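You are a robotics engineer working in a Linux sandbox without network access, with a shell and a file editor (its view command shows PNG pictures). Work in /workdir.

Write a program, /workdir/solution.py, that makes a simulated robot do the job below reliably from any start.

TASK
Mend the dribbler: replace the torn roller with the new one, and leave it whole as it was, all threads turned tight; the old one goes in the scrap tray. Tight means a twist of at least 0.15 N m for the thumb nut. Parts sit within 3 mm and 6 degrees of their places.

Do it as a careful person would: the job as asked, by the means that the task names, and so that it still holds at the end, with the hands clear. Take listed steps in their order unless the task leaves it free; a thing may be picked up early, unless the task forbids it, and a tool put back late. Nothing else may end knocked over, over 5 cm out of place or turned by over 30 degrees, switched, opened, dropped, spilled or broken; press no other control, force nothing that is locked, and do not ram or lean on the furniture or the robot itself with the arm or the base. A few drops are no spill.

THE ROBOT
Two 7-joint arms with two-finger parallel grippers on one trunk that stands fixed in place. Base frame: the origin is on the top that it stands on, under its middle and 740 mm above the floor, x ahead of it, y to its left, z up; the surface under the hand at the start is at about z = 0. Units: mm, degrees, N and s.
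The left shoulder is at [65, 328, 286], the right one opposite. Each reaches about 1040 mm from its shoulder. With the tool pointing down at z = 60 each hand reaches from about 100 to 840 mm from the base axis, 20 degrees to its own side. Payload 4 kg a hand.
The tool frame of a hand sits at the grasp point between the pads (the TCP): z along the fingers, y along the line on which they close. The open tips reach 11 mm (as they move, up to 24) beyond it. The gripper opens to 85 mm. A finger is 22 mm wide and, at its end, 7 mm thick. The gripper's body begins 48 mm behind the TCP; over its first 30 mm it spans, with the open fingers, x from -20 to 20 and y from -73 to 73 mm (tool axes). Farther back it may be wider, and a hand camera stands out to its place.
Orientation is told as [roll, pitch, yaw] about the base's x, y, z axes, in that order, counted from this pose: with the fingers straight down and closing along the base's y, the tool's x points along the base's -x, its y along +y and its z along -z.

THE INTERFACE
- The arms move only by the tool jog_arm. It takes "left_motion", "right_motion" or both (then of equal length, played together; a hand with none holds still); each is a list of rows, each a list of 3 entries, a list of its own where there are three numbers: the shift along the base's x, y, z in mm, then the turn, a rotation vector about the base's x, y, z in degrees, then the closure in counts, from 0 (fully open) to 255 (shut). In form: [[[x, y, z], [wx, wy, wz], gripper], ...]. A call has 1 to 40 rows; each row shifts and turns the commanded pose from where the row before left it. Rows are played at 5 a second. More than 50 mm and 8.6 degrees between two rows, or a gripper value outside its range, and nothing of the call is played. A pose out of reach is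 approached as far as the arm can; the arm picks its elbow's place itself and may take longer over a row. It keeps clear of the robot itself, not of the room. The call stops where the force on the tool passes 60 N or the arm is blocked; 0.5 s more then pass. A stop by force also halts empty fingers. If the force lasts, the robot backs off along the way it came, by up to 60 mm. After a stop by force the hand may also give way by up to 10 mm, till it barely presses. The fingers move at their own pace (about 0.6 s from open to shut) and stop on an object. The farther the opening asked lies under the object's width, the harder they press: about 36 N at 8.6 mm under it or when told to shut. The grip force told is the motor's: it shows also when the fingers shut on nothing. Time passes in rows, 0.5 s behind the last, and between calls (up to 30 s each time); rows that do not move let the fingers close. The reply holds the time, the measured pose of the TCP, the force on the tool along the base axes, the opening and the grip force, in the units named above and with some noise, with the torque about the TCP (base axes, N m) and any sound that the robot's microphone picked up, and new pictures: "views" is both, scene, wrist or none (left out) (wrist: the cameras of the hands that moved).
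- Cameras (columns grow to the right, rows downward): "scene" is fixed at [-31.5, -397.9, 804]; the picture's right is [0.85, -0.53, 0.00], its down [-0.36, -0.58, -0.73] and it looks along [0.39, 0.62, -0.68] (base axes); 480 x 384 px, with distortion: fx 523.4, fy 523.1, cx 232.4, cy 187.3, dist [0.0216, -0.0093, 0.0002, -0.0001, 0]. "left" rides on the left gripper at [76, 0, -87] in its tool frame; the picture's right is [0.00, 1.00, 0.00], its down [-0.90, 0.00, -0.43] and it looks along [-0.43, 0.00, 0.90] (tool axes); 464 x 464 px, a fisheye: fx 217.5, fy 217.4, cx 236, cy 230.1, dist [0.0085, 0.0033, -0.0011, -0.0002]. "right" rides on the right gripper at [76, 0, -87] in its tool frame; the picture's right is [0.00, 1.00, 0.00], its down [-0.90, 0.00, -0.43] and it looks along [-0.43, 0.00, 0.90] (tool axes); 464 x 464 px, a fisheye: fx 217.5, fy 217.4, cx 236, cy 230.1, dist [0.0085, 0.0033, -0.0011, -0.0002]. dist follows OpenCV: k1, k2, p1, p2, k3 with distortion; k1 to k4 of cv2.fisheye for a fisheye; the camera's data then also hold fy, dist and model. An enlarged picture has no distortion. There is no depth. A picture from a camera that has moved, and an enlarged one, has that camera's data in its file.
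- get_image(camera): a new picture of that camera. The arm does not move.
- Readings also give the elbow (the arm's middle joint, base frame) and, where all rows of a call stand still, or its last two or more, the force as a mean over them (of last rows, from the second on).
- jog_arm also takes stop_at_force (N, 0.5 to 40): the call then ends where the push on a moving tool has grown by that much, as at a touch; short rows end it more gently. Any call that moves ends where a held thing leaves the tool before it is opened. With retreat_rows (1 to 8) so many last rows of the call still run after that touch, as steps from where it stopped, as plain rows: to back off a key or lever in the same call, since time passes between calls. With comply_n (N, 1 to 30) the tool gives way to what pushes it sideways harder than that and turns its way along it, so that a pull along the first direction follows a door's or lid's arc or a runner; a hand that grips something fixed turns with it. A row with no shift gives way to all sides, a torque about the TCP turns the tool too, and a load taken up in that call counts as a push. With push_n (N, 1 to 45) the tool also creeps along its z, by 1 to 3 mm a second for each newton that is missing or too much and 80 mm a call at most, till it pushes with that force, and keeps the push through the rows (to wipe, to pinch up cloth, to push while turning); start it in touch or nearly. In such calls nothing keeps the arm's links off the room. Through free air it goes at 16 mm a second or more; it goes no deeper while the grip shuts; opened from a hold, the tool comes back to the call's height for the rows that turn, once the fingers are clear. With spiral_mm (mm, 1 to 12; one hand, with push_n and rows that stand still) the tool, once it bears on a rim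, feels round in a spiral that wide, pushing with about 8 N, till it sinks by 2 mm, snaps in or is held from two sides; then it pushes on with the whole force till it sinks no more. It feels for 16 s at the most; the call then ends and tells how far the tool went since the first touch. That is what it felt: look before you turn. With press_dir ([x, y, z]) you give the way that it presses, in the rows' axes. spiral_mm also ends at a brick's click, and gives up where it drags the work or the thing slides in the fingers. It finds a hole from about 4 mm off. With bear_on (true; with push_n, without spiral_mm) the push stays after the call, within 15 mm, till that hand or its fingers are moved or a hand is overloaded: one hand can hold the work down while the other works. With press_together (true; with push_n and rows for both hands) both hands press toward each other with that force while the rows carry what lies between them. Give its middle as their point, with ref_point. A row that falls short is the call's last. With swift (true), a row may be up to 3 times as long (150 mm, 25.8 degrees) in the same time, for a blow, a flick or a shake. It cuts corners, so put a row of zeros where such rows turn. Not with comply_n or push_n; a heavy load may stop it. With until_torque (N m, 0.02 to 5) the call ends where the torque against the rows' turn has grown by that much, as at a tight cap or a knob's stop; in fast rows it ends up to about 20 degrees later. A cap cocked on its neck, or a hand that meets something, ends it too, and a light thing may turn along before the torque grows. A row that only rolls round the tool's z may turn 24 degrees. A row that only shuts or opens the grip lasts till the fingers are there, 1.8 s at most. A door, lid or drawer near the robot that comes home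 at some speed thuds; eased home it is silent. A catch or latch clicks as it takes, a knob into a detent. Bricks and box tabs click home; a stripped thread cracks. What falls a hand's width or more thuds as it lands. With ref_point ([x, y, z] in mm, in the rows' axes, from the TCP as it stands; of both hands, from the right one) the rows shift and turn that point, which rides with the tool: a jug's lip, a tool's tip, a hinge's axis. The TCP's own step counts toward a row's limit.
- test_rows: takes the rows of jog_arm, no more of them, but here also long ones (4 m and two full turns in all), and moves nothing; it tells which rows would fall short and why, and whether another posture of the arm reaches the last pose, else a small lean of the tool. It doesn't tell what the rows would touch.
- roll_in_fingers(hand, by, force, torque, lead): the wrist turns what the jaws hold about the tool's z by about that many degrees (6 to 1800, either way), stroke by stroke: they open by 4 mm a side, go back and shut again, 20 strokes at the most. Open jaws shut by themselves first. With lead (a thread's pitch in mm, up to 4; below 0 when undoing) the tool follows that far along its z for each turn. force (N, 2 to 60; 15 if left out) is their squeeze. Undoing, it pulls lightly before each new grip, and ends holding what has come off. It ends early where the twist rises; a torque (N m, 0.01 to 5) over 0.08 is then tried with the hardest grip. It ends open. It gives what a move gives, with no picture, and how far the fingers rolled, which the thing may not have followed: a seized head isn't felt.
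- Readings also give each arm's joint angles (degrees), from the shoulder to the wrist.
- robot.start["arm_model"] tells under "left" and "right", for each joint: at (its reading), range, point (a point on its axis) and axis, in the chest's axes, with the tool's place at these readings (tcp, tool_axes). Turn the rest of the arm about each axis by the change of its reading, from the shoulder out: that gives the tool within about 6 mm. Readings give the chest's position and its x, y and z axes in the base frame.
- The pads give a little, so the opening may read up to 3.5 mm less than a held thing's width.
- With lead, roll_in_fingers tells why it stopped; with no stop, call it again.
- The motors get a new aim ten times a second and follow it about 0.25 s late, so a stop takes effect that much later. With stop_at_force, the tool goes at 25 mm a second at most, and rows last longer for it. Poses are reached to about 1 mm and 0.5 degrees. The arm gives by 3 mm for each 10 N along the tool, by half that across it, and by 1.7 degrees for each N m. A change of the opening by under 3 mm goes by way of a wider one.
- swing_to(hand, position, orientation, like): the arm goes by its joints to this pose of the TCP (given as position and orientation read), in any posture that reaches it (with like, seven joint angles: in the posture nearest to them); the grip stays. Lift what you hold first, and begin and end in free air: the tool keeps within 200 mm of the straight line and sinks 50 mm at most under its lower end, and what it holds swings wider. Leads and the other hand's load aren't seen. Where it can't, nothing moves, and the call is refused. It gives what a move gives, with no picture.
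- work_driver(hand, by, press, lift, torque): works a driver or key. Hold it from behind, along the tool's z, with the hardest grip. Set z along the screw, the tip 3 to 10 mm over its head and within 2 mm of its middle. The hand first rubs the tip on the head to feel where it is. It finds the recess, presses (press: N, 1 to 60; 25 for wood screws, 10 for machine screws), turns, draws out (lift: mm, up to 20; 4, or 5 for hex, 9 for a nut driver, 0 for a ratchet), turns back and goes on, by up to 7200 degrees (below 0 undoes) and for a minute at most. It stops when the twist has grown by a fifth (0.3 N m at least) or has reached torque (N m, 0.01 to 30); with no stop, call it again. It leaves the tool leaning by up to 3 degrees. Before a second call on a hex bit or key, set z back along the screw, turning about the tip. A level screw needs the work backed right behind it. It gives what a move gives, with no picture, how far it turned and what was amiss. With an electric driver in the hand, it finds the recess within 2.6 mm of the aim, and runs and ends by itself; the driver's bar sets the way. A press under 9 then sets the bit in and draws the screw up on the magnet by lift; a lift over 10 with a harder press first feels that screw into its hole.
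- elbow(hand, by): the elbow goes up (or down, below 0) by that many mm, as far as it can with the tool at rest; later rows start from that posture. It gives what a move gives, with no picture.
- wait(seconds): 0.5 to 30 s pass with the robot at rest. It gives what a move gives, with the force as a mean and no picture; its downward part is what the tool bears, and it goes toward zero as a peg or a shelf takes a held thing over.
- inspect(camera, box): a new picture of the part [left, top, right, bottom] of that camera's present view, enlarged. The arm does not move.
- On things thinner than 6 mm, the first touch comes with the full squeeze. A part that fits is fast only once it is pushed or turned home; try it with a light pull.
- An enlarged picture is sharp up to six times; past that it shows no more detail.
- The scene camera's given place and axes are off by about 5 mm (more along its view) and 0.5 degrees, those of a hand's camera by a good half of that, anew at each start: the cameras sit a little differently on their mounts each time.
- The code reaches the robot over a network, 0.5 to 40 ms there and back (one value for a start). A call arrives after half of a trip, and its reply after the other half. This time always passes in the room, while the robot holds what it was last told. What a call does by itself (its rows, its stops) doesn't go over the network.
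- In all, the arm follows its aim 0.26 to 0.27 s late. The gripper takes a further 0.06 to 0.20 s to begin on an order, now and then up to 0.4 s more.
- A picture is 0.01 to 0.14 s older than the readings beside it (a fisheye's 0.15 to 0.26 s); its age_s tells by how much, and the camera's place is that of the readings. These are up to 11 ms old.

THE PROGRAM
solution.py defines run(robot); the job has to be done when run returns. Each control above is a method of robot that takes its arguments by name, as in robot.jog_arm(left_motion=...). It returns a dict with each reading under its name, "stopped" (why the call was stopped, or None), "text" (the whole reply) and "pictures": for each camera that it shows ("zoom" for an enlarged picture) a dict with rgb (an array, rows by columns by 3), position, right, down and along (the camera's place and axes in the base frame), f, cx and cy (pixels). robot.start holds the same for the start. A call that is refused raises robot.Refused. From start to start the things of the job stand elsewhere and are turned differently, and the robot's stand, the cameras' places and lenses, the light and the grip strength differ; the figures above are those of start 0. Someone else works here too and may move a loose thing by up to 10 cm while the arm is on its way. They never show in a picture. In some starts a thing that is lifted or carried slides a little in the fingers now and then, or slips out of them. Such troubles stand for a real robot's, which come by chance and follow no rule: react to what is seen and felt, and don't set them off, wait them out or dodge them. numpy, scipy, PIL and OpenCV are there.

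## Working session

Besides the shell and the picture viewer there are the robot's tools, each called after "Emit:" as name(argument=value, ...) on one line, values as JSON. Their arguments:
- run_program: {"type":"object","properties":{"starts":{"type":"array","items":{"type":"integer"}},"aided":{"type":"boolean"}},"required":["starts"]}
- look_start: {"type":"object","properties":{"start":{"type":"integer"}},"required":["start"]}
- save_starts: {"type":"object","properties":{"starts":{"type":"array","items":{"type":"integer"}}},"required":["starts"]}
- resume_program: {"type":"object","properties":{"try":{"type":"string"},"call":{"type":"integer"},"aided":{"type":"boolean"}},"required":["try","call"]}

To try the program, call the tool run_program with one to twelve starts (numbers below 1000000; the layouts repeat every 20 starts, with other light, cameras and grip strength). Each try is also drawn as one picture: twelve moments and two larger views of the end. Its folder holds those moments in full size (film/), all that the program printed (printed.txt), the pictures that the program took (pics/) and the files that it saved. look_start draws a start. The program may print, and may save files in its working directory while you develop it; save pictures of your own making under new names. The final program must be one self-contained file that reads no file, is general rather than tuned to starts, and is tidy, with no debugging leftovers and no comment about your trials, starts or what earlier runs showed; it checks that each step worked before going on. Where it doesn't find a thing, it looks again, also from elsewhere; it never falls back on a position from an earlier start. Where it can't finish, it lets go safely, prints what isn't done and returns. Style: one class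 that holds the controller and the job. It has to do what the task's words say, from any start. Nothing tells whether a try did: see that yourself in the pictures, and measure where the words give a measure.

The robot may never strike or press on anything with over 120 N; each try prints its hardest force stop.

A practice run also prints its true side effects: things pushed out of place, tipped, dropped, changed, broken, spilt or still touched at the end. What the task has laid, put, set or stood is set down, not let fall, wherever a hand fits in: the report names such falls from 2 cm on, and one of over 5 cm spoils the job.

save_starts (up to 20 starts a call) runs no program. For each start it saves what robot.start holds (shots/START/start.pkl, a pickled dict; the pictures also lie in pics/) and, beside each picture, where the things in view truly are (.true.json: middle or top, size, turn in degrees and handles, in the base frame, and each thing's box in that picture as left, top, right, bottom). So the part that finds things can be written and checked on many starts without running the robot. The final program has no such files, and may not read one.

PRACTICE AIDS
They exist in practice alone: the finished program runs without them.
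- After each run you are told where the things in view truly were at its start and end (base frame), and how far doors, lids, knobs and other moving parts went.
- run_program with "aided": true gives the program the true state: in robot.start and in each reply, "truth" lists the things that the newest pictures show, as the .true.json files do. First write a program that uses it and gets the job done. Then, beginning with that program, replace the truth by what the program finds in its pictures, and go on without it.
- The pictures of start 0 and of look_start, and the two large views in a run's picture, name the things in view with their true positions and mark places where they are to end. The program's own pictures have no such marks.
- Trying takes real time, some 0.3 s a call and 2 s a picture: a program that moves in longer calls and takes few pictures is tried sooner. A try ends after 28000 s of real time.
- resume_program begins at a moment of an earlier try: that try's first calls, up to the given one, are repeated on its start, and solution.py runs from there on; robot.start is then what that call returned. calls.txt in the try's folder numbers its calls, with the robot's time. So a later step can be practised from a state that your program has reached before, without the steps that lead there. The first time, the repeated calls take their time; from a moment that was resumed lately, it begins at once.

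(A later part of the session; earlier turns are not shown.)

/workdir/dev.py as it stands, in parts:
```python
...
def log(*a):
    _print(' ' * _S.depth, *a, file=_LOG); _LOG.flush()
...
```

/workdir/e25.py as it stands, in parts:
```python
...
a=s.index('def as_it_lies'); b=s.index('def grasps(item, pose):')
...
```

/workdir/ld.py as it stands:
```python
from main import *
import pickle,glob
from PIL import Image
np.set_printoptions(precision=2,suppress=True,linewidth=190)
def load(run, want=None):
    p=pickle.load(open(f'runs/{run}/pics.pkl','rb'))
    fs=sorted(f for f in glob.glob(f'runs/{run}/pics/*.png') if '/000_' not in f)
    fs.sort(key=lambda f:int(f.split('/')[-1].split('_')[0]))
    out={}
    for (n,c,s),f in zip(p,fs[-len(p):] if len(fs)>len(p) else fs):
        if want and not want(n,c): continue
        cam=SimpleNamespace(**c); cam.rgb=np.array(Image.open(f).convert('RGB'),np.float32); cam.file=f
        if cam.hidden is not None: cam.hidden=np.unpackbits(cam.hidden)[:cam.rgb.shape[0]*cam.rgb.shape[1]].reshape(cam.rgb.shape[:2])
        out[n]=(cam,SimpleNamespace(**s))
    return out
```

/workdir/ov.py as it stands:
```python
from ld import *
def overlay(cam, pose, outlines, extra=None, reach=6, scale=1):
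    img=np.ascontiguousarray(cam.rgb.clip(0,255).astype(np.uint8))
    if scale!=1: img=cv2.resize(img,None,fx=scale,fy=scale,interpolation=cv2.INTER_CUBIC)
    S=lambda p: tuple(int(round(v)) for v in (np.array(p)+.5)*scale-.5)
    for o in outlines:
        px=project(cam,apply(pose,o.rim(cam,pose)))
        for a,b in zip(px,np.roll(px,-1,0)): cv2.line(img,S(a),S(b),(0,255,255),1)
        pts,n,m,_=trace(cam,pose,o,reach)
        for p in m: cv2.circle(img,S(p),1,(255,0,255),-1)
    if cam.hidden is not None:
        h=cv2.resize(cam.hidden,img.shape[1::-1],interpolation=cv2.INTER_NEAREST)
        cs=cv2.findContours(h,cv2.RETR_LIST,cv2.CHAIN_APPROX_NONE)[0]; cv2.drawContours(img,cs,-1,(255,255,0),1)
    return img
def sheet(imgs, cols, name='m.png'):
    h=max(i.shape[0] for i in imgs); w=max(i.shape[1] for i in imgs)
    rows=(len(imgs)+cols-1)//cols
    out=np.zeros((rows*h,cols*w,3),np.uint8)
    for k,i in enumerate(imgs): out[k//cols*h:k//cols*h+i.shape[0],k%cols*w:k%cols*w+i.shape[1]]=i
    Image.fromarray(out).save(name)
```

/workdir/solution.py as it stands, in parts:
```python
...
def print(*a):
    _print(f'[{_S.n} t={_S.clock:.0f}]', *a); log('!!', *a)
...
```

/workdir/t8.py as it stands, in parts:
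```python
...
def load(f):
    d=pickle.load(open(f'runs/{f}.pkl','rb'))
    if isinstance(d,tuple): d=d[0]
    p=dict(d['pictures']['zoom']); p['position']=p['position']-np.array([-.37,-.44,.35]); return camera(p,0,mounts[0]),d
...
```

```bash
cd /workdir && python3 - <<'EOF'
import ast, re, collections
s=open('main.py').read(); t=ast.parse(s)
names=[n.name for n in ast.walk(t) if isinstance(n,(ast.FunctionDef,ast.ClassDef))]
names+=[x.id for n in t.body if isinstance(n,ast.Assign) for tg in n.targets for x in ast.walk(tg) if isinstance(x,ast.Name)]
names+=[a.asname or a.name for n in t.body if isinstance(n,(ast.Import,ast.ImportFrom)) for a in n.names]
print('unused',[n for n in names if len(re.findall(r'\b'+n+r'\b',s))<2])
for f in ast.walk(t):
    if isinstance(f,ast.FunctionDef):
        st={x.id for x in ast.walk(f) if isinstance(x,ast.Name) and isinstance(x.ctx,ast.Store)}
        ld={x.id for x in ast.walk(f) if isinstance(x,ast.Name) and isinstance(x.ctx,ast.Load)}
        if st-ld-{'_'}: print(f.name, st-ld)
print('long',[i for i,l in enumerate(s.split('\n'),1) if len(l)>120])
print(re.findall(r'truth|open\(|pickle|imwrite|start \d|TODO|debug',s), len(re.findall(r'^class ',s,re.M)))
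EOF
cp main.py main_v9.py; cp main.py solution.py; md5sum solution.py
```

```text
unused ['__init__']
long []
[] 1
bc7c83ba9ed69b8423cf033a9ec33aa0  solution.py
```

Emit:
run_program(starts=[56,57,58,59,60,61,62,63,64,65,66,67])

```text
start 56: the program ran to its end; ended at 694 s after 372 calls; force stops 0; side effects: none; picture: runs/049_start56/film.png
truly, at the start (base frame, mm): new roller middle [395.0, -17.0, 9.0], turned -176.0 degrees; bearing bridge middle [360.0, 100.0, 58.0], turned -90.0 degrees; thumb nut middle [372.0, 146.0, 62.0], turned -90.0 degrees; thumb nut middle [372.0, 54.0, 62.0], turned -90.0 degrees; scrap top [445.0, -135.0, 4.0], turned -90.0 degrees; scrap tray middle [445.0, -135.0, 15.0], turned -90.0 degrees; roller rest middle [300.0, -90.0, 6.0], turned -90.0 degrees; leaflet middle [621.0, 119.0, 133.0], turned -90.0 degrees
truly, at the end (base frame, mm): new roller middle [349.0, 101.0, 40.0], turned -90.0 degrees; bearing bridge middle [359.0, 101.0, 58.0], turned -90.0 degrees; thumb nut middle [372.0, 146.0, 62.0], turned -129.0 degrees; thumb nut middle [372.0, 54.0, 62.0], turned -119.0 degrees; torn roller middle [446.0, -135.0, 13.0], turned -90.0 degrees; scrap top [445.0, -135.0, 4.0], turned -90.0 degrees; leaflet middle [621.0, 119.0, 133.0], turned -90.0 degrees; roller rest middle [300.0, -90.0, 6.0], turned -90.0 degrees; scrap tray middle [445.0, -135.0, 15.0], turned -90.0 degrees
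The dribbler is mended.

start 57: the program ran to its end; ended at 689 s after 374 calls; force stops 0; side effects: none; picture: runs/049_start57/film.png
truly, at the start (base frame, mm): new roller middle [395.0, 148.0, 9.0], turned -101.0 degrees; bearing bridge middle [310.0, 50.0, 58.0], turned -90.0 degrees; thumb nut middle [322.0, 96.0, 62.0], turned -90.0 degrees; thumb nut middle [322.0, 4.0, 62.0], turned -90.0 degrees; scrap top [395.0, -185.0, 4.0], turned -90.0 degrees; leaflet middle [543.0, 123.0, 133.0], turned -91.0 degrees; scrap tray middle [395.0, -185.0, 15.0], turned -90.0 degrees; roller rest middle [250.0, -140.0, 6.0], turned -90.0 degrees
truly, at the end (base frame, mm): new roller middle [299.0, 51.0, 40.0], turned -90.0 degrees; bearing bridge middle [311.0, 49.0, 58.0], turned -90.0 degrees; thumb nut middle [322.0, 96.0, 62.0], turned -137.0 degrees; thumb nut middle [322.0, 4.0, 62.0], turned -149.0 degrees; scrap top [395.0, -185.0, 4.0], turned -90.0 degrees; leaflet middle [543.0, 123.0, 133.0], turned -91.0 degrees; roller rest middle [250.0, -140.0, 6.0], turned -90.0 degrees; scrap tray middle [395.0, -185.0, 15.0], turned -90.0 degrees
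The dribbler is mended.

start 58: the program ran to its end; ended at 737 s after 398 calls; force stops 0; side effects: none; picture: runs/049_start58/film.png
truly, at the start (base frame, mm): new roller middle [169.0, -132.0, 9.0], turned 106.0 degrees; bearing bridge middle [360.0, 100.0, 58.0], turned -90.0 degrees; thumb nut middle [372.0, 146.0, 62.0], turned -90.0 degrees; thumb nut middle [372.0, 54.0, 62.0], turned -90.0 degrees; torn roller middle [349.0, 100.0, 40.0], turned -90.0 degrees; scrap top [445.0, -135.0, 4.0], turned -90.0 degrees; leaflet middle [567.0, 242.0, 133.0], turned -97.0 degrees; roller rest middle [300.0, -90.0, 6.0], turned -90.0 degrees; scrap tray middle [445.0, -135.0, 15.0], turned -90.0 degrees
truly, at the end (base frame, mm): new roller middle [349.0, 100.0, 40.0], turned -90.0 degrees; bearing bridge middle [360.0, 101.0, 58.0], turned -91.0 degrees; thumb nut middle [372.0, 54.0, 62.0], turned -127.0 degrees; thumb nut middle [372.0, 146.0, 62.0], turned -132.0 degrees; torn roller middle [443.0, -135.0, 13.0], turned -90.0 degrees; scrap top [445.0, -135.0, 4.0], turned -90.0 degrees; leaflet middle [567.0, 242.0, 133.0], turned -97.0 degrees; roller rest middle [300.0, -90.0, 6.0], turned -90.0 degrees; scrap tray middle [445.0, -135.0, 15.0], turned -90.0 degrees
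Trying again: the fingers did not get the thumb nut.
The dribbler is mended.

start 59: the program ran to its end; ended at 703 s after 390 calls; force stops 0; side effects: none; picture: runs/049_start59/film.png
truly, at the start (base frame, mm): new roller middle [335.0, 178.0, 18.0], turned 162.0 degrees; bearing bridge middle [360.0, 100.0, 58.0], turned -90.0 degrees; thumb nut middle [372.0, 146.0, 62.0], turned -90.0 degrees; thumb nut middle [372.0, 54.0, 62.0], turned -90.0 degrees; torn roller middle [349.0, 100.0, 40.0], turned -90.0 degrees; scrap top [445.0, -135.0, 4.0], turned -90.0 degrees; scrap tray middle [445.0, -135.0, 15.0], turned -90.0 degrees; leaflet middle [549.0, 276.0, 133.0], turned -80.0 degrees; roller rest middle [300.0, -90.0, 6.0], turned -90.0 degrees
truly, at the end (base frame, mm): new roller middle [349.0, 100.0, 40.0], turned -90.0 degrees; bearing bridge middle [360.0, 101.0, 58.0], turned -90.0 degrees; thumb nut middle [372.0, 146.0, 62.0], turned -124.0 degrees; thumb nut middle [372.0, 54.0, 62.0], turned -140.0 degrees; torn roller middle [442.0, -135.0, 13.0], turned -90.0 degrees; scrap top [445.0, -135.0, 4.0], turned -90.0 degrees; leaflet middle [549.0, 276.0, 133.0], turned -80.0 degrees; roller rest middle [300.0, -90.0, 6.0], turned -90.0 degrees; scrap tray middle [445.0, -135.0, 15.0], turned -90.0 degrees
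The dribbler is mended.

start 60: the program ran to its end; ended at 736 s after 403 calls; force stops 0; side effects: none; picture: runs/049_start60/film.png
truly, at the start (base frame, mm): new roller middle [471.0, 82.0, 9.0], turned 40.0 degrees; bearing bridge middle [360.0, 100.0, 58.0], turned -90.0 degrees; thumb nut middle [372.0, 146.0, 62.0], turned -90.0 degrees; thumb nut middle [372.0, 54.0, 62.0], turned -90.0 degrees; torn roller middle [349.0, 100.0, 40.0], turned -90.0 degrees; scrap top [445.0, -135.0, 4.0], turned -90.0 degrees; leaflet middle [612.0, 300.0, 133.0], turned -91.0 degrees; scrap tray middle [445.0, -135.0, 15.0], turned -90.0 degrees; roller rest middle [300.0, -90.0, 6.0], turned -90.0 degrees
truly, at the end (base frame, mm): new roller middle [349.0, 101.0, 40.0], turned -90.0 degrees; bearing bridge middle [360.0, 100.0, 58.0], turned -90.0 degrees; thumb nut middle [372.0, 146.0, 62.0], turned -131.0 degrees; thumb nut middle [372.0, 54.0, 62.0], turned -107.0 degrees; torn roller middle [444.0, -135.0, 13.0], turned -90.0 degrees; scrap top [445.0, -135.0, 4.0], turned -90.0 degrees; leaflet middle [612.0, 300.0, 133.0], turned -91.0 degrees; roller rest middle [300.0, -90.0, 6.0], turned -90.0 degrees; scrap tray middle [445.0, -135.0, 15.0], turned -90.0 degrees
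Trying again: the new roller has moved.
The dribbler is mended.

start 61: the program ran to its end; ended at 686 s after 371 calls; force stops 0; side effects: none; picture: runs/049_start61/film.png
truly, at the start (base frame, mm): new roller middle [228.0, 89.0, 9.0], turned 142.0 degrees; bearing bridge middle [360.0, 100.0, 58.0], turned -90.0 degrees; thumb nut middle [372.0, 146.0, 62.0], turned -90.0 degrees; thumb nut middle [372.0, 54.0, 62.0], turned -90.0 degrees; torn roller middle [349.0, 100.0, 40.0], turned -90.0 degrees; scrap top [445.0, -135.0, 4.0], turned -90.0 degrees; leaflet middle [560.0, 250.0, 133.0], turned -98.0 degrees; scrap tray middle [445.0, -135.0, 15.0], turned -90.0 degrees; roller rest middle [183.0, -25.0, 6.0], turned -99.0 degrees
truly, at the end (base frame, mm): new roller middle [349.0, 100.0, 40.0], turned -90.0 degrees; bearing bridge middle [360.0, 101.0, 58.0], turned -90.0 degrees; thumb nut middle [372.0, 146.0, 62.0], turned -130.0 degrees; thumb nut middle [372.0, 54.0, 62.0], turned -123.0 degrees; torn roller middle [443.0, -135.0, 13.0], turned -90.0 degrees; scrap top [445.0, -135.0, 4.0], turned -90.0 degrees; leaflet middle [560.0, 250.0, 133.0], turned -98.0 degrees; roller rest middle [183.0, -25.0, 6.0], turned -99.0 degrees; scrap tray middle [445.0, -135.0, 15.0], turned -90.0 degrees
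The dribbler is mended.

start 62: the program ran to its end; ended at 1088 s after 638 calls; force stops 0; side effects: dr nut on the floor; picture: runs/049_start62/film.png
truly, at the start (base frame, mm): new roller middle [382.0, 10.0, 9.0], turned 153.0 degrees; bearing bridge middle [325.0, -99.0, 58.0], turned -45.0 degrees; thumb nut middle [301.0, -58.0, 62.0], turned -45.0 degrees; thumb nut middle [366.0, -123.0, 62.0], turned -45.0 degrees; torn roller middle [318.0, -107.0, 40.0], turned -45.0 degrees; scrap top [552.0, -205.0, 4.0], turned -45.0 degrees; leaflet middle [424.0, 151.0, 133.0], turned -51.0 degrees; roller rest middle [417.0, -276.0, 6.0], turned -45.0 degrees; scrap tray middle [552.0, -205.0, 15.0], turned -45.0 degrees
truly, at the end (base frame, mm): new roller middle [317.0, -106.0, 40.0], turned -45.0 degrees; bearing bridge middle [325.0, -98.0, 58.0], turned -45.0 degrees; thumb nut middle [-731.0, 1488.0, -728.0], turned 119.0 degrees; thumb nut middle [366.0, -123.0, 62.0], turned -156.0 degrees; torn roller middle [554.0, -203.0, 13.0], turned -45.0 degrees; scrap top [552.0, -205.0, 4.0], turned -45.0 degrees; leaflet middle [424.0, 151.0, 133.0], turned -51.0 degrees
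Trying again: the thumb nut slipped out of the fingers.
Trying again: the thumb nut is not to be seen.
Trying again: the thumb nut is not to be seen.
Trying again: the thumb nut is not to be seen.
Trying again: the thumb nut is not to be seen.
Trying again: the thumb nut is not to be seen.
Trying again: the thumb nut is not to be seen.
Trying again: the thumb nut is not to be seen.
Trying again: the thumb nut is not to be seen.
Trying again: the thumb nut is not to be seen.
Stopped: the step failed every time. Not done: screw the second nut tight.

start 63: the program ran to its end; ended at 739 s after 417 calls; force stops 0; side effects: none; picture: runs/049_start63/film.png
truly, at the start (base frame, mm): new roller middle [425.0, 90.0, 9.0], turned -101.0 degrees; bearing bridge middle [360.0, 100.0, 58.0], turned -90.0 degrees; thumb nut middle [372.0, 146.0, 62.0], turned -90.0 degrees; thumb nut middle [372.0, 54.0, 62.0], turned -90.0 degrees; scrap top [445.0, -135.0, 4.0], turned -90.0 degrees; leaflet middle [586.0, 189.0, 133.0], turned -83.0 degrees; scrap tray middle [445.0, -135.0, 15.0], turned -90.0 degrees; roller rest middle [300.0, -90.0, 6.0], turned -90.0 degrees
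truly, at the end (base frame, mm): new roller middle [349.0, 100.0, 40.0], turned -90.0 degrees; bearing bridge middle [359.0, 101.0, 58.0], turned -90.0 degrees; thumb nut middle [372.0, 146.0, 62.0], turned -126.0 degrees; thumb nut middle [372.0, 54.0, 62.0], turned -140.0 degrees; torn roller middle [445.0, -135.0, 13.0], turned -90.0 degrees; scrap top [445.0, -135.0, 4.0], turned -90.0 degrees; leaflet middle [586.0, 189.0, 133.0], turned -83.0 degrees; roller rest middle [300.0, -90.0, 6.0], turned -90.0 degrees; scrap tray middle [445.0, -135.0, 15.0], turned -90.0 degrees
The dribbler is mended.

start 64: the program ran to its end; ended at 707 s after 366 calls; force stops 0; side effects: none; picture: runs/049_start64/film.png
truly, at the start (base frame, mm): new roller middle [244.0, 30.0, 9.0], turned -95.0 degrees; bearing bridge middle [360.0, 100.0, 58.0], turned -90.0 degrees; thumb nut middle [372.0, 146.0, 62.0], turned -90.0 degrees; thumb nut middle [372.0, 54.0, 62.0], turned -90.0 degrees; torn roller middle [349.0, 100.0, 40.0], turned -90.0 degrees; scrap top [445.0, -135.0, 4.0], turned -90.0 degrees; leaflet middle [552.0, 204.0, 133.0], turned -98.0 degrees; scrap tray middle [445.0, -135.0, 15.0], turned -90.0 degrees; roller rest middle [300.0, -90.0, 6.0], turned -90.0 degrees
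truly, at the end (base frame, mm): new roller middle [350.0, 100.0, 40.0], turned -90.0 degrees; bearing bridge middle [359.0, 101.0, 58.0], turned -90.0 degrees; thumb nut middle [372.0, 146.0, 62.0], turned -139.0 degrees; thumb nut middle [372.0, 54.0, 62.0], turned -129.0 degrees; torn roller middle [441.0, -134.0, 13.0], turned -90.0 degrees; scrap top [445.0, -135.0, 4.0], turned -90.0 degrees; leaflet middle [552.0, 204.0, 133.0], turned -98.0 degrees; roller rest middle [300.0, -90.0, 6.0], turned -90.0 degrees; scrap tray middle [445.0, -135.0, 15.0], turned -90.0 degrees
The dribbler is mended.

start 65: the program ran to its end; ended at 689 s after 369 calls; force stops 0; side effects: none; picture: runs/049_start65/film.png
truly, at the start (base frame, mm): new roller middle [380.0, -40.0, 9.0], turned -10.0 degrees; bearing bridge middle [360.0, 100.0, 58.0], turned -90.0 degrees; thumb nut middle [372.0, 146.0, 62.0], turned -90.0 degrees; thumb nut middle [372.0, 54.0, 62.0], turned -90.0 degrees; torn roller middle [349.0, 100.0, 40.0], turned -90.0 degrees; scrap top [445.0, -135.0, 4.0], turned -90.0 degrees; leaflet middle [522.0, 306.0, 133.0], turned -95.0 degrees; roller rest middle [300.0, -90.0, 6.0], turned -90.0 degrees; scrap tray middle [445.0, -135.0, 15.0], turned -90.0 degrees
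truly, at the end (base frame, mm): new roller middle [349.0, 101.0, 40.0], turned -90.0 degrees; bearing bridge middle [361.0, 100.0, 58.0], turned -90.0 degrees; thumb nut middle [372.0, 146.0, 62.0], turned -126.0 degrees; thumb nut middle [372.0, 54.0, 62.0], turned -136.0 degrees; torn roller middle [441.0, -136.0, 13.0], turned -90.0 degrees; scrap top [445.0, -135.0, 4.0], turned -90.0 degrees; leaflet middle [522.0, 306.0, 133.0], turned -95.0 degrees; roller rest middle [300.0, -90.0, 6.0], turned -90.0 degrees; scrap tray middle [445.0, -135.0, 15.0], turned -90.0 degrees
The dribbler is mended.

start 66: the program ran to its end; ended at 682 s after 378 calls; force stops 0; side effects: none; picture: runs/049_start66/film.png
truly, at the start (base frame, mm): new roller middle [426.0, 26.0, 15.0], turned 8.0 degrees; bearing bridge middle [360.0, 100.0, 58.0], turned -90.0 degrees; thumb nut middle [372.0, 146.0, 62.0], turned -90.0 degrees; thumb nut middle [372.0, 54.0, 62.0], turned -90.0 degrees; torn roller middle [349.0, 100.0, 40.0], turned -90.0 degrees; scrap top [445.0, -135.0, 4.0], turned -90.0 degrees; leaflet middle [608.0, 244.0, 133.0], turned -84.0 degrees; scrap tray middle [445.0, -135.0, 15.0], turned -90.0 degrees; roller rest middle [300.0, -90.0, 6.0], turned -90.0 degrees
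truly, at the end (base frame, mm): new roller middle [349.0, 101.0, 40.0], turned -90.0 degrees; bearing bridge middle [360.0, 100.0, 58.0], turned -90.0 degrees; thumb nut middle [372.0, 146.0, 62.0], turned -126.0 degrees; thumb nut middle [372.0, 54.0, 62.0], turned -113.0 degrees; torn roller middle [446.0, -136.0, 13.0], turned -90.0 degrees; scrap top [445.0, -135.0, 4.0], turned -90.0 degrees; leaflet middle [608.0, 244.0, 133.0], turned -84.0 degrees; roller rest middle [300.0, -90.0, 6.0], turned -90.0 degrees; scrap tray middle [445.0, -135.0, 15.0], turned -90.0 degrees
Trying again: the bridge has moved.
The dribbler is mended.

start 67: the program ran to its end; ended at 744 s after 406 calls; force stops 0; side effects: none; picture: runs/049_start67/film.png
truly, at the start (base frame, mm): new roller middle [204.0, -78.0, 9.0], turned 53.0 degrees; bearing bridge middle [360.0, 100.0, 58.0], turned -90.0 degrees; thumb nut middle [372.0, 146.0, 62.0], turned -90.0 degrees; thumb nut middle [372.0, 54.0, 62.0], turned -90.0 degrees; scrap top [445.0, -135.0, 4.0], turned -90.0 degrees; leaflet middle [580.0, 276.0, 133.0], turned -80.0 degrees; scrap tray middle [445.0, -135.0, 15.0], turned -90.0 degrees; roller rest middle [300.0, -90.0, 6.0], turned -90.0 degrees
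truly, at the end (base frame, mm): new roller middle [349.0, 99.0, 40.0], turned -90.0 degrees; bearing bridge middle [359.0, 100.0, 58.0], turned -90.0 degrees; thumb nut middle [372.0, 54.0, 62.0], turned -134.0 degrees; thumb nut middle [372.0, 146.0, 62.0], turned -99.0 degrees; torn roller middle [448.0, -136.0, 13.0], turned -90.0 degrees; scrap top [445.0, -135.0, 4.0], turned -90.0 degrees; leaflet middle [580.0, 276.0, 133.0], turned -80.0 degrees; roller rest middle [300.0, -90.0, 6.0], turned -90.0 degrees; scrap tray middle [445.0, -135.0, 15.0], turned -90.0 degrees
Trying again: the thumb nut has moved.
The dribbler is mended.
```

View /workdir/runs/049_start62/film.png

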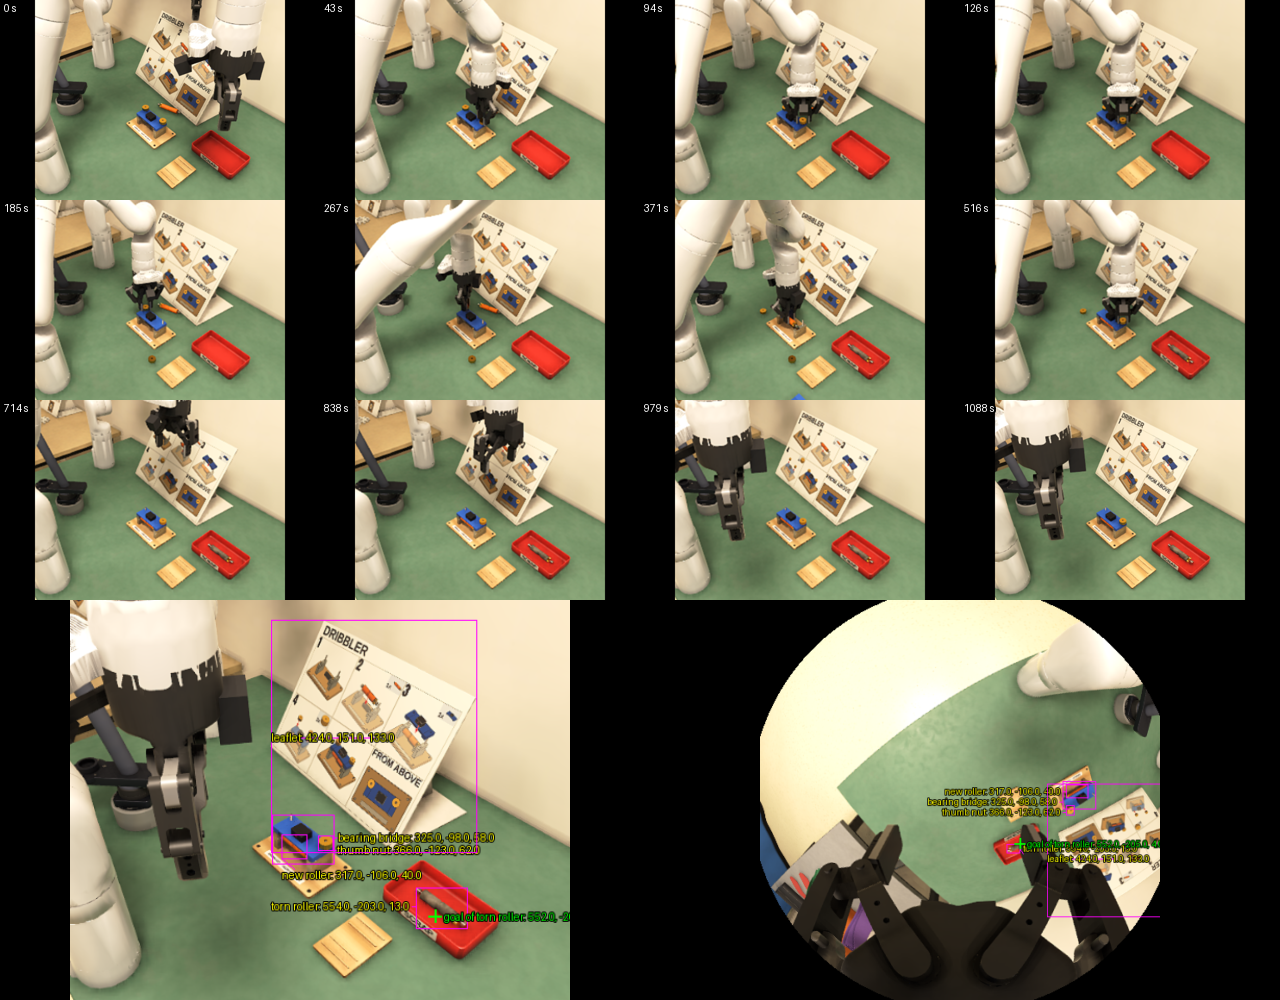

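```bash
cd /workdir && ls runs/049_start62 runs/049_start62/film; grep -n "left the tool" runs/049_start62/calls.txt | cut -c1-400; sed -n 55,125p runs/049_start62/calls.txt | cut -c1-200
```

```text
runs/049_start62:
calls.txt
film
film.png
pics
printed.txt
solution.py

runs/049_start62/film:
00_0s.png
01_43s.png
02_94s.png
03_126s.png
04_185s.png
05_267s.png
06_371s.png
07_516s.png
08_714s.png
09_838s.png
10_979s.png
11_1088s.png
55 124.8 s jog_arm
56 125.8 s jog_arm
57 129.4 s jog_arm
58 130.8 s jog_arm
59 131.6 s jog_arm
60 136.0 s jog_arm
61 137.1 s jog_arm
62 140.7 s jog_arm
63 142.1 s jog_arm
64 142.8 s jog_arm
65 143.6 s test_rows
66 146.6 s jog_arm
67 147.5 s jog_arm
68 147.6 s inspect
69 148.6 s jog_arm
70 151.0 s jog_arm
71 151.9 s jog_arm
72 153.3 s jog_arm
73 154.5 s jog_arm
74 157.0 s elbow
75 164.8 s jog_arm
76 164.8 s get_image
77 170.2 s jog_arm
78 172.1 s jog_arm
79 174.8 s jog_arm
80 175.8 s jog_arm
81 179.4 s jog_arm
82 183.8 s jog_arm
83 185.0 s jog_arm
84 188.5 s jog_arm
85 192.9 s jog_arm
86 193.9 s jog_arm
87 197.4 s jog_arm
88 202.3 s jog_arm
89 203.2 s jog_arm
90 206.8 s jog_arm
91 211.2 s jog_arm
92 212.1 s jog_arm
93 215.7 s jog_arm
94 220.1 s jog_arm
95 221.0 s jog_arm
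96 224.6 s jog_arm
97 229.2 s jog_arm
98 230.3 s jog_arm
99 233.9 s jog_arm
100 238.3 s jog_arm
101 239.2 s jog_arm
102 242.8 s jog_arm
103 244.1 s jog_arm
104 244.9 s jog_arm
105 250.3 s jog_arm
106 251.3 s jog_arm
107 254.9 s jog_arm
108 256.3 s jog_arm
109 257.0 s jog_arm
110 262.3 s jog_arm
111 263.4 s jog_arm
112 267.0 s jog_arm
113 268.4 s jog_arm
114 269.2 s jog_arm
115 269.9 s test_rows
116 272.7 s jog_arm
117 273.6 s jog_arm
118 273.7 s inspect
119 274.6 s jog_arm
120 277.3 s jog_arm
121 278.2 s jog_arm
122 279.6 s jog_arm
123 280.8 s jog_arm
124 283.0 s elbow
125 291.1 s jog_arm
```

```bash
cd /workdir && sed -n 315,352p runs/049_start62/calls.txt | tr '\n' ';'; echo; ls runs/049_start62/pics | grep png | tr '\n' ' ' | cut -c1-1500; grep -c "inspect\|get_image" runs/049_start62/calls.txt; grep "inspect\|get_image" runs/049_start62/calls.txt | cat -n | sed -n 40,60p
```

```text
315 588.9 s jog_arm;316 589.0 s inspect;317 591.3 s jog_arm;318 592.3 s jog_arm;319 593.9 s jog_arm;320 594.8 s jog_arm;321 594.9 s inspect;322 597.6 s jog_arm;323 598.6 s jog_arm;324 600.8 s jog_arm;325 600.8 s get_image;326 602.8 s jog_arm;327 602.8 s get_image;328 608.4 s jog_arm;329 608.5 s get_image;330 613.7 s jog_arm;331 613.7 s get_image;332 616.8 s jog_arm;333 616.9 s get_image;334 618.2 s jog_arm;335 621.6 s jog_arm;336 623.0 s jog_arm;337 623.0 s get_image;338 626.4 s jog_arm;339 626.4 s get_image;340 629.8 s jog_arm;341 629.8 s get_image;342 633.1 s jog_arm;343 633.2 s get_image;344 634.3 s jog_arm;345 635.3 s jog_arm;346 636.3 s jog_arm;347 637.3 s jog_arm;348 638.3 s jog_arm;349 638.3 s get_image;350 641.7 s jog_arm;351 641.7 s get_image;352 645.0 s jog_arm;
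000_left.png 000_right.png 000_scene.png 001_left.png 002_right.png 007_right.png 010_zoom.png 014_zoom.png 017_zoom.png 021_zoom.png 024_zoom.png 028_zoom.png 031_right.png 086_zoom.png 096_right.png 146_zoom.png 155_right.png 159_zoom.png 162_zoom.png 168_zoom.png 175_zoom.png 183_right.png 191_zoom.png 197_zoom.png 200_right.png 206_zoom.png 209_zoom.png 214_zoom.png 220_zoom.png 230_zoom.png 233_zoom.png 236_right.png 241_zoom.png 244_zoom.png 250_zoom.png 257_zoom.png 264_zoom.png 267_zoom.png 270_right.png 275_zoom.png 278_zoom.png 283_zoom.png 288_zoom.png 345_right.png 350_zoom.png 353_zoom.png 358_zoom.png 363_zoom.png 367_right.png 369_right.png 372_right.png 374_right.png 376_right.png 380_right.png 382_right.png 384_right.png 386_right.png 392_left.png 395_left.png 397_left.png 400_left.png 404_right.png 406_right.png 408_right.png 411_right.png 413_right.png 418_right.png 420_right.png 422_right.png 424_right.png 430_left.png 432_left.png 434_left.png 436_left.png 442_right.png 444_right.png 446_right.png 448_right.png 450_right.png 455_right.png 457_right.png 459_right.png 461_right.png 468_left.png 470_left.png 472_left.png 474_left.png 478_right.png 480_right.png 482_right.png 484_right.png 486_right.png 491_right.png 494_right.png 496_right.png 498_right.png 504_left.png 506_left.png 508_left.png 510_left.png 514_right.png 516_right.png 518_right.png 520_right.png 523_right.png 527_right.png 529_right.png 531_right.png 533_right.png 539_left.png 541_left.png 
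162
    40	251 454.4 s inspect
    41	303 579.3 s get_image
    42	308 583.3 s inspect
    43	311 585.5 s inspect
    44	316 589.0 s inspect
    45	321 594.9 s inspect
    46	325 600.8 s get_image
    47	327 602.8 s get_image
    48	329 608.5 s get_image
    49	331 613.7 s get_image
    50	333 616.9 s get_image
    51	337 623.0 s get_image
    52	339 626.4 s get_image
    53	341 629.8 s get_image
    54	343 633.2 s get_image
    55	349 638.3 s get_image
    56	351 641.7 s get_image
    57	353 645.1 s get_image
    58	356 651.4 s get_image
    59	360 656.4 s get_image
    60	362 658.2 s get_image
```

```bash
cd /workdir && python3 - <<'EOF'
from ov import *
fs=['345_right','358_zoom','363_zoom','367_right','372_right','374_right']
sheet([np.array(Image.open(f'runs/049_start62/pics/{f}.png').convert('RGB')) for f in fs],3)
EOF
```

```text
(no output)
```

View /workdir/m.png

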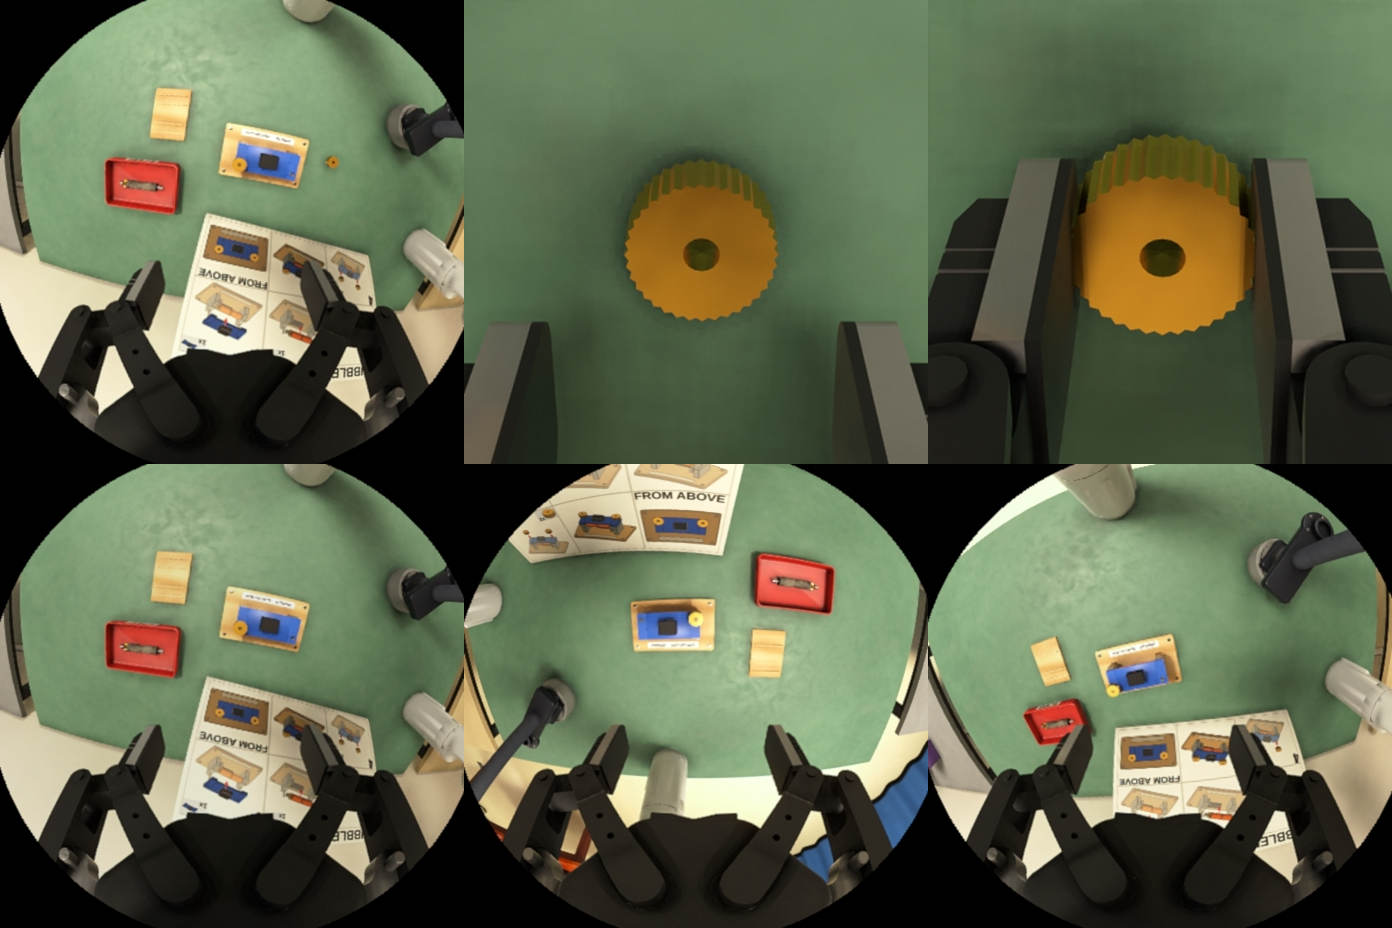

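```bash
cd /workdir && cat tw5.py; cat > t65.py <<'EOF'
import re, glob, numpy as np, sys
np.set_printoptions(suppress=True, linewidth=200)
num = lambda s: np.array([float(v) for v in re.findall(r'-?\d+\.?\d*(?:e-?\d+)?', s)])
R=[]
for f in sorted(glob.glob('runs/*/log.txt')):
    if f < 'runs/' + sys.argv[1]: continue
    L = [l for l in open(f).read().split('\n') if ' fit [' not in l]
    d=[num(l) for l in L if l.strip().startswith('dribbler [')]
    if not d: continue
    d=d[0]; a=np.radians(d[5]); M=np.array([[np.cos(a), np.sin(a), 0], [-np.sin(a), np.cos(a), 0], [0, 0, 1]])
    loc=lambda p:M@(p[:3]-d[:3])
    pos=lambda l:num(l[l.index('[', l.index('}') if '}' in l[:60] else 0):])[:3]
    for i,l in enumerate(L):
        if 'thumb nut slipped' not in l: continue
        inj=any('INJECT' in x for x in L[i-6:i])
        calls=[x for x in L[max(i-25,0):i] if re.match(r'\s*#\d+ \d+ \d+r',x)]
        p=loc(pos(calls[-1])); prev=next((loc(pos(x)) for x in calls[::-1] if np.linalg.norm(loc(pos(x))-p)>4),p)
        end=None; state='?'
        for k,x in enumerate(L[i+1:i+400]):
            if 'not to be seen' in x: state='LOST'; break
            if '> locate thumb nut' in x:
                r=next((y for y in L[i+2+k:i+22+k] if y.strip().startswith(('= ','!!'))),'')
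                if r.strip().startswith('= '):
                    v=num(r); end=loc(v); state='rim' if abs(v[4])>50 or abs(v[3])>50 else 'flat'; break
        R.append((f[5:-8],inj,prev,p,end,state))
for r in R:
    dist=np.linalg.norm((r[4]-r[3])[:2]) if r[4] is not None else 999
    if dist>float(sys.argv[2]): print(r[0],'inj' if r[1] else 'NAT',r[2].round(),'->',r[3].round(),'end',None if r[4] is None else r[4].round(),r[5],round(dist))
print(len(R),sum(not r[1] for r in R))
EOF
python3 t65.py 015 110
```

```text
# many drops per start
def drop_on_carry(m, goal, at):
    proxy = m.robot
    real = Proxy.__getattr__(proxy, 'jog_arm')
    def jog(**k):
        del proxy.jog_arm
        rows = k[m.hand + '_motion']
        moving = [i for i, r in enumerate(rows) if norm(r[0]) > .3] or [0]
        n = moving[int(at * len(moving))]
        wide = int((85 - m.load.width - 14) * 3)
        rows = rows[:n] + [[r[0], r[1], wide] for r in (rows + [m.row()] * 3)[n:n + 2]] + [[[0, 0, 0], [0, 0, 0], wide]] * 2 + [[[0, 0, 20], [0, 0, 0], wide]]
        log('INJECTED drop of', m.load.name, 'row', n, 'of', len(k[m.hand + '_motion']))
        r = real(**{m.hand + '_motion': rows[:40]})
        r = real(**{m.hand + '_motion': [[[0, 0, 0], [0, 0, 0], 255]]})
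        return dict(r, stopped='the held thing left the tool')
    proxy.jog_arm = jog
    try:
        m.carry(goal)
    except LookupError:
        pass
def series(m, rng, item, seat, count, target=None):
    for k in range(count):
        try:
            m.measure_load()
            outward = rng.random() < .5 or item is TORN_ROLLER
            axes = m.upright(seat[:3, 3], np.clip(m.wrist(), -120, 120))[:3, :3]
            at_seat = frame(seat[:3, 3] - axes @ m.held[:3, 3], axes) if item is NUT else seat @ inv(m.held)
            if outward:
                m.carry(at_seat)
                drop_on_carry(m, m.free_place() if target is None else target(), rng.random() ** 1.5 * (.6 if target else 1))
            else:
                drop_on_carry(m, at_seat, rng.random() ** .6)
        except LookupError as e:
            print('(harness:', e, ')')
        n0, tries = _S.n, []
        def again():
            tries.append(1)
            if _S.n - n0 > 250: raise RuntimeError('too long')
            m.hold(item, seat) if item is not TORN_ROLLER else (m.load or m.take_torn_roller(), m.measure_load())
        try:
            m.persist(again)
            print('OK', item.name, 'calls', n0, _S.n, 'tries', len(tries))
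        except RuntimeError as e:
            print('FAILED', item.name, 'calls', n0, _S.n, e)
            truth(item.name)
            m.false_leads.clear(); m.failed_grasps.clear()
            return False
    return True
_say = print
def print(*a):
    (log if str(a[0]).startswith('Trying') else _say)(*(('!!',) + a if str(a[0]).startswith('Trying') else a))
def run(robot):
    m = _S.m = DribblerMender(Proxy(robot))
    rng = np.random.default_rng(int(robot.start['pictures']['right']['rgb'].astype(int).sum()) + SEED)
    try:
        m.persist(m.get_ready); m.persist(m.calibrate)
        for stud in m.studs:
            m.persist(m.take_nut_off, stud) if stud is m.studs[0] else (m.survey(), m.unscrew(stud))
        series(m, rng, NUT, m.studs[1].seat, COUNTS[0]) and m.persist(m.clear_away, NUT)
        seat = m.dribbler @ BRIDGE_SEAT
        m.persist(m.hold, BRIDGE, seat); m.persist(m.clear_away, BRIDGE); m.covered = False
        if COUNTS[1]:
            m.persist(m.hold, BRIDGE, seat)
            series(m, rng, BRIDGE, seat, COUNTS[1]) and m.persist(m.clear_away, BRIDGE)
        seat = m.dribbler @ ROLLER_SEAT
        tray = m.search(spot_tray)
        m.persist(m.take_torn_roller); m.roller_out = True
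        series(m, rng, TORN_ROLLER, seat, COUNTS[2], lambda: min((tray @ level(z=13, yaw=yaw) @ inv(m.held) for yaw in (0, 180)), key=m.strain)) and m.persist(m.scrap_torn_roller)
        if COUNTS[3]:
            m.persist(m.hold, NEW_ROLLER, seat)
            series(m, rng, NEW_ROLLER, seat, COUNTS[3]) and m.persist(m.seat_new_roller)
    except Exception:
        print(traceback.format_exc()[-600:])
    m.let_go()
SEED, COUNTS = 2, (3, 7, 0, 0)
015_start9 NAT [ 11. -45. 119.] -> [-121.  -70.  119.] end None ? 999
018_start11 inj [12. 46. 88.] -> [100.  10.  64.] end [  30. -130.    0.] flat 156
020_start12 inj [  16. -118.   54.] -> [ 10. -49. 108.] end [-33. 138.  -0.] flat 191
020_start17 inj [   8. -191.   51.] -> [ -33. -153.   68.] end [ 21. 140.   1.] flat 298
024_start11 NAT [142. 157.  56.] -> [ 80. 132.  68.] end [-58. 109.  13.] rim 140
024_start16 NAT [-120.  -50.   28.] -> [-119.  -50.   53.] end None ? 999
024_start6 NAT [ 11.  47. 113.] -> [93. 16. 65.] end None ? 999
026_start0 NAT [ 13. -46.  88.] -> [ 98. -98.  63.] end None ? 999
026_start0 NAT [12. 46. 88.] -> [-107.   39.   63.] end None ? 999
026_start10 NAT [ 12. -47.  88.] -> [-50. -48.  93.] end None LOST 999
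034_start6 NAT [76.  4. 54.] -> [104.   1.  63.] end None ? 999
046_start230 NAT [-110.   29.   53.] -> [ 12.  45. 107.] end [-156.   40.   15.] flat 168
046_start40 NAT [ 12. -46.  87.] -> [ 76. -83.  69.] end [61. 64. 13.] rim 147
048_start269 inj [11. 47. 88.] -> [-72.  57.  64.] end [-109.  -59.   -0.] flat 122
048_start271 NAT [12. 46. 88.] -> [-44.  42.  94.] end [  50. -189.    1.] flat 249
048_start42 NAT [12. 47. 88.] -> [  3. 138.  63.] end [ -90. -110.    1.] flat 264
54 33
```

```bash
cd /workdir && cat > t66.py <<'EOF'
import re, glob, numpy as np, sys, pickle, os
np.set_printoptions(suppress=True, linewidth=200)
num = lambda s: np.array([float(v) for v in re.findall(r'-?\d+\.?\d*(?:e-?\d+)?', s)])
for f in sorted(glob.glob('runs/*/log.txt')):
    if f < 'runs/' + sys.argv[1]: continue
    L = [l for l in open(f).read().split('\n') if ' fit [' not in l]
    d=[num(l) for l in L if l.strip().startswith('dribbler [')]
    if not d or not any('thumb nut slipped' in l for l in L): continue
    try: P=pickle.load(open(f[:-7]+'pics.pkl','rb'))
    except Exception: P=[]
    d=d[0]; a=np.radians(d[5]); M=np.array([[np.cos(a), np.sin(a), 0], [-np.sin(a), np.cos(a), 0], [0, 0, 1]])
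    loc=lambda p:M@(np.array(p[:3])-d[:3])
    pos=lambda l:num(l[l.index('[', l.index('}') if '}' in l[:60] else 0):])[:3]
    for i,l in enumerate(L):
        if 'thumb nut slipped' not in l: continue
        inj=any('INJECT' in x for x in L[i-6:i])
        if inj: continue
        calls=[x for x in L[max(i-25,0):i] if re.match(r'\s*#\d+ \d+ \d+r',x)]
        n=int(num(calls[-1])[0])
        p=loc(pos(calls[-1])); prev=next((loc(pos(x)) for x in calls[::-1] if np.linalg.norm(loc(pos(x))-p)>4),p)
        nuts=lambda s:[(tuple(loc(t['centre']).round().astype(int).tolist()),t.get('tilt')) for t in s['truth'] if 'nut' in t['name']]
        before=[nuts(s) for k,c,s in P if k<n][-1:]; after=[nuts(s) for k,c,s in P if k>n][:1]
        sp=next((loc(num(y)).round() for k,x in enumerate(L[i:i+80]) if '> spot_part' in x for y in [L[i+k+1]] if y.strip().startswith('=')),None)
        print(f[5:-8],prev.round(),'->',p.round(),[x for x in (after or [[]])[0] if x not in (before or [[]])[0]] or sp)
EOF
python3 t66.py 012
```

```text
015_start5 [-120.  -49.  117.] -> [ 12. -49. 118.] [((-80, -49, 7), 0)]
015_start9 [ 11. -45. 119.] -> [-121.  -70.  119.] [((-55, 540, 12), 90)]
019_start16 [ 11. -46.  88.] -> [ 59. -49. 101.] [((-13, -28, 62), 180)]
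020_start16 [ 12. -46.  88.] -> [100. -40.  63.] [((101, -116, 7), 0)]
020_start9 [12. 46. 88.] -> [-40.  46. 101.] [((12, 46, 67), 0)]
024_start10 [-177.   22.   55.] -> [-176.   39.   70.] [((-188, 62, 7), 0)]
024_start11 [142. 157.  56.] -> [ 80. 132.  68.] [((-61, 115, 12), 90)]
024_start11 [-90.  15.  53.] -> [-132.    1.   69.] [((-115, 15, 7), 180)]
024_start11 [-118.   15.   53.] -> [-122.    9.   66.] [((-119, 10, 7), 180)]
024_start16 [100. -40.  63.] -> [100. -41.  46.] [((99, -47, 7), 0)]
024_start16 [-120.  -50.   28.] -> [-119.  -50.   53.] [((-113, -13, 7), 180)]
024_start5 [-74.  34.  54.] -> [  9.  46. 112.] [((-44, 40, 16), 0)]
024_start6 [ 11.  47. 113.] -> [93. 16. 65.] [((128, -1787, -728), 90)]
026_start0 [ 13. -46.  88.] -> [ 98. -98.  63.] [((137, -138, 7), 180)]
026_start0 [12. 46. 88.] -> [-107.   39.   63.] [((-25, -14, 16), 180)]
026_start10 [ 12. -47.  88.] -> [-50. -48.  93.] [((-412, -180, 12), 90)]
034_start11 [  54. -197.   28.] -> [  54. -198.   54.] [((90, -206, 7), 180)]
034_start3 [-142.  -50.   28.] -> [-143.  -50.   53.] [((-143, -45, 7), 0)]
034_start6 [76.  4. 54.] -> [104.   1.  63.] [((104, 22, 7), 180)]
034_start8 [ 12. -46.  88.] -> [ 64. -49.  95.] [((12, -46, 67), 0)]
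040_start47 [ 99. -90.  28.] -> [ 99. -89.  55.] [  91. -109.    0.]
040_start49 [ 11. -46.  88.] -> [-110.  -60.   62.] [-84. -57.   0.]
046_start230 [-110.   29.   53.] -> [ 12.  45. 107.] [((-156, 40, 7), 180)]
046_start279 [-110.   41.   28.] -> [-110.   41.   52.] [((-113, 42, 7), 0)]
046_start40 [ 12. -46.  87.] -> [ 76. -83.  69.] [((60, 71, 12), 90)]
046_start40 [58. 78. 60.] -> [-129.   -6.   72.] [((-102, -61, 7), 180)]
046_start40 [-122.  -89.   29.] -> [-122.  -89.   54.] [((-155, -108, 12), 90)]
048_start231 [100.  11.  27.] -> [100.  11.  52.] [((102, 19, 7), 0)]
048_start271 [12. 46. 88.] -> [-44.  42.  94.] [((23, 134, 7), 180)]
048_start271 [ 20. 131.  28.] -> [ 20. 132.  53.] [((23, 136, 7), 180)]
048_start271 [-171.  -27.   27.] -> [-171.  -27.   52.] [((-127, -68, 7), 180)]
048_start296 [-111.   31.   28.] -> [-111.   31.   53.] [((-117, 27, 7), 0)]
048_start42 [12. 47. 88.] -> [  3. 138.  63.] [((-45, 166, 7), 180)]
```

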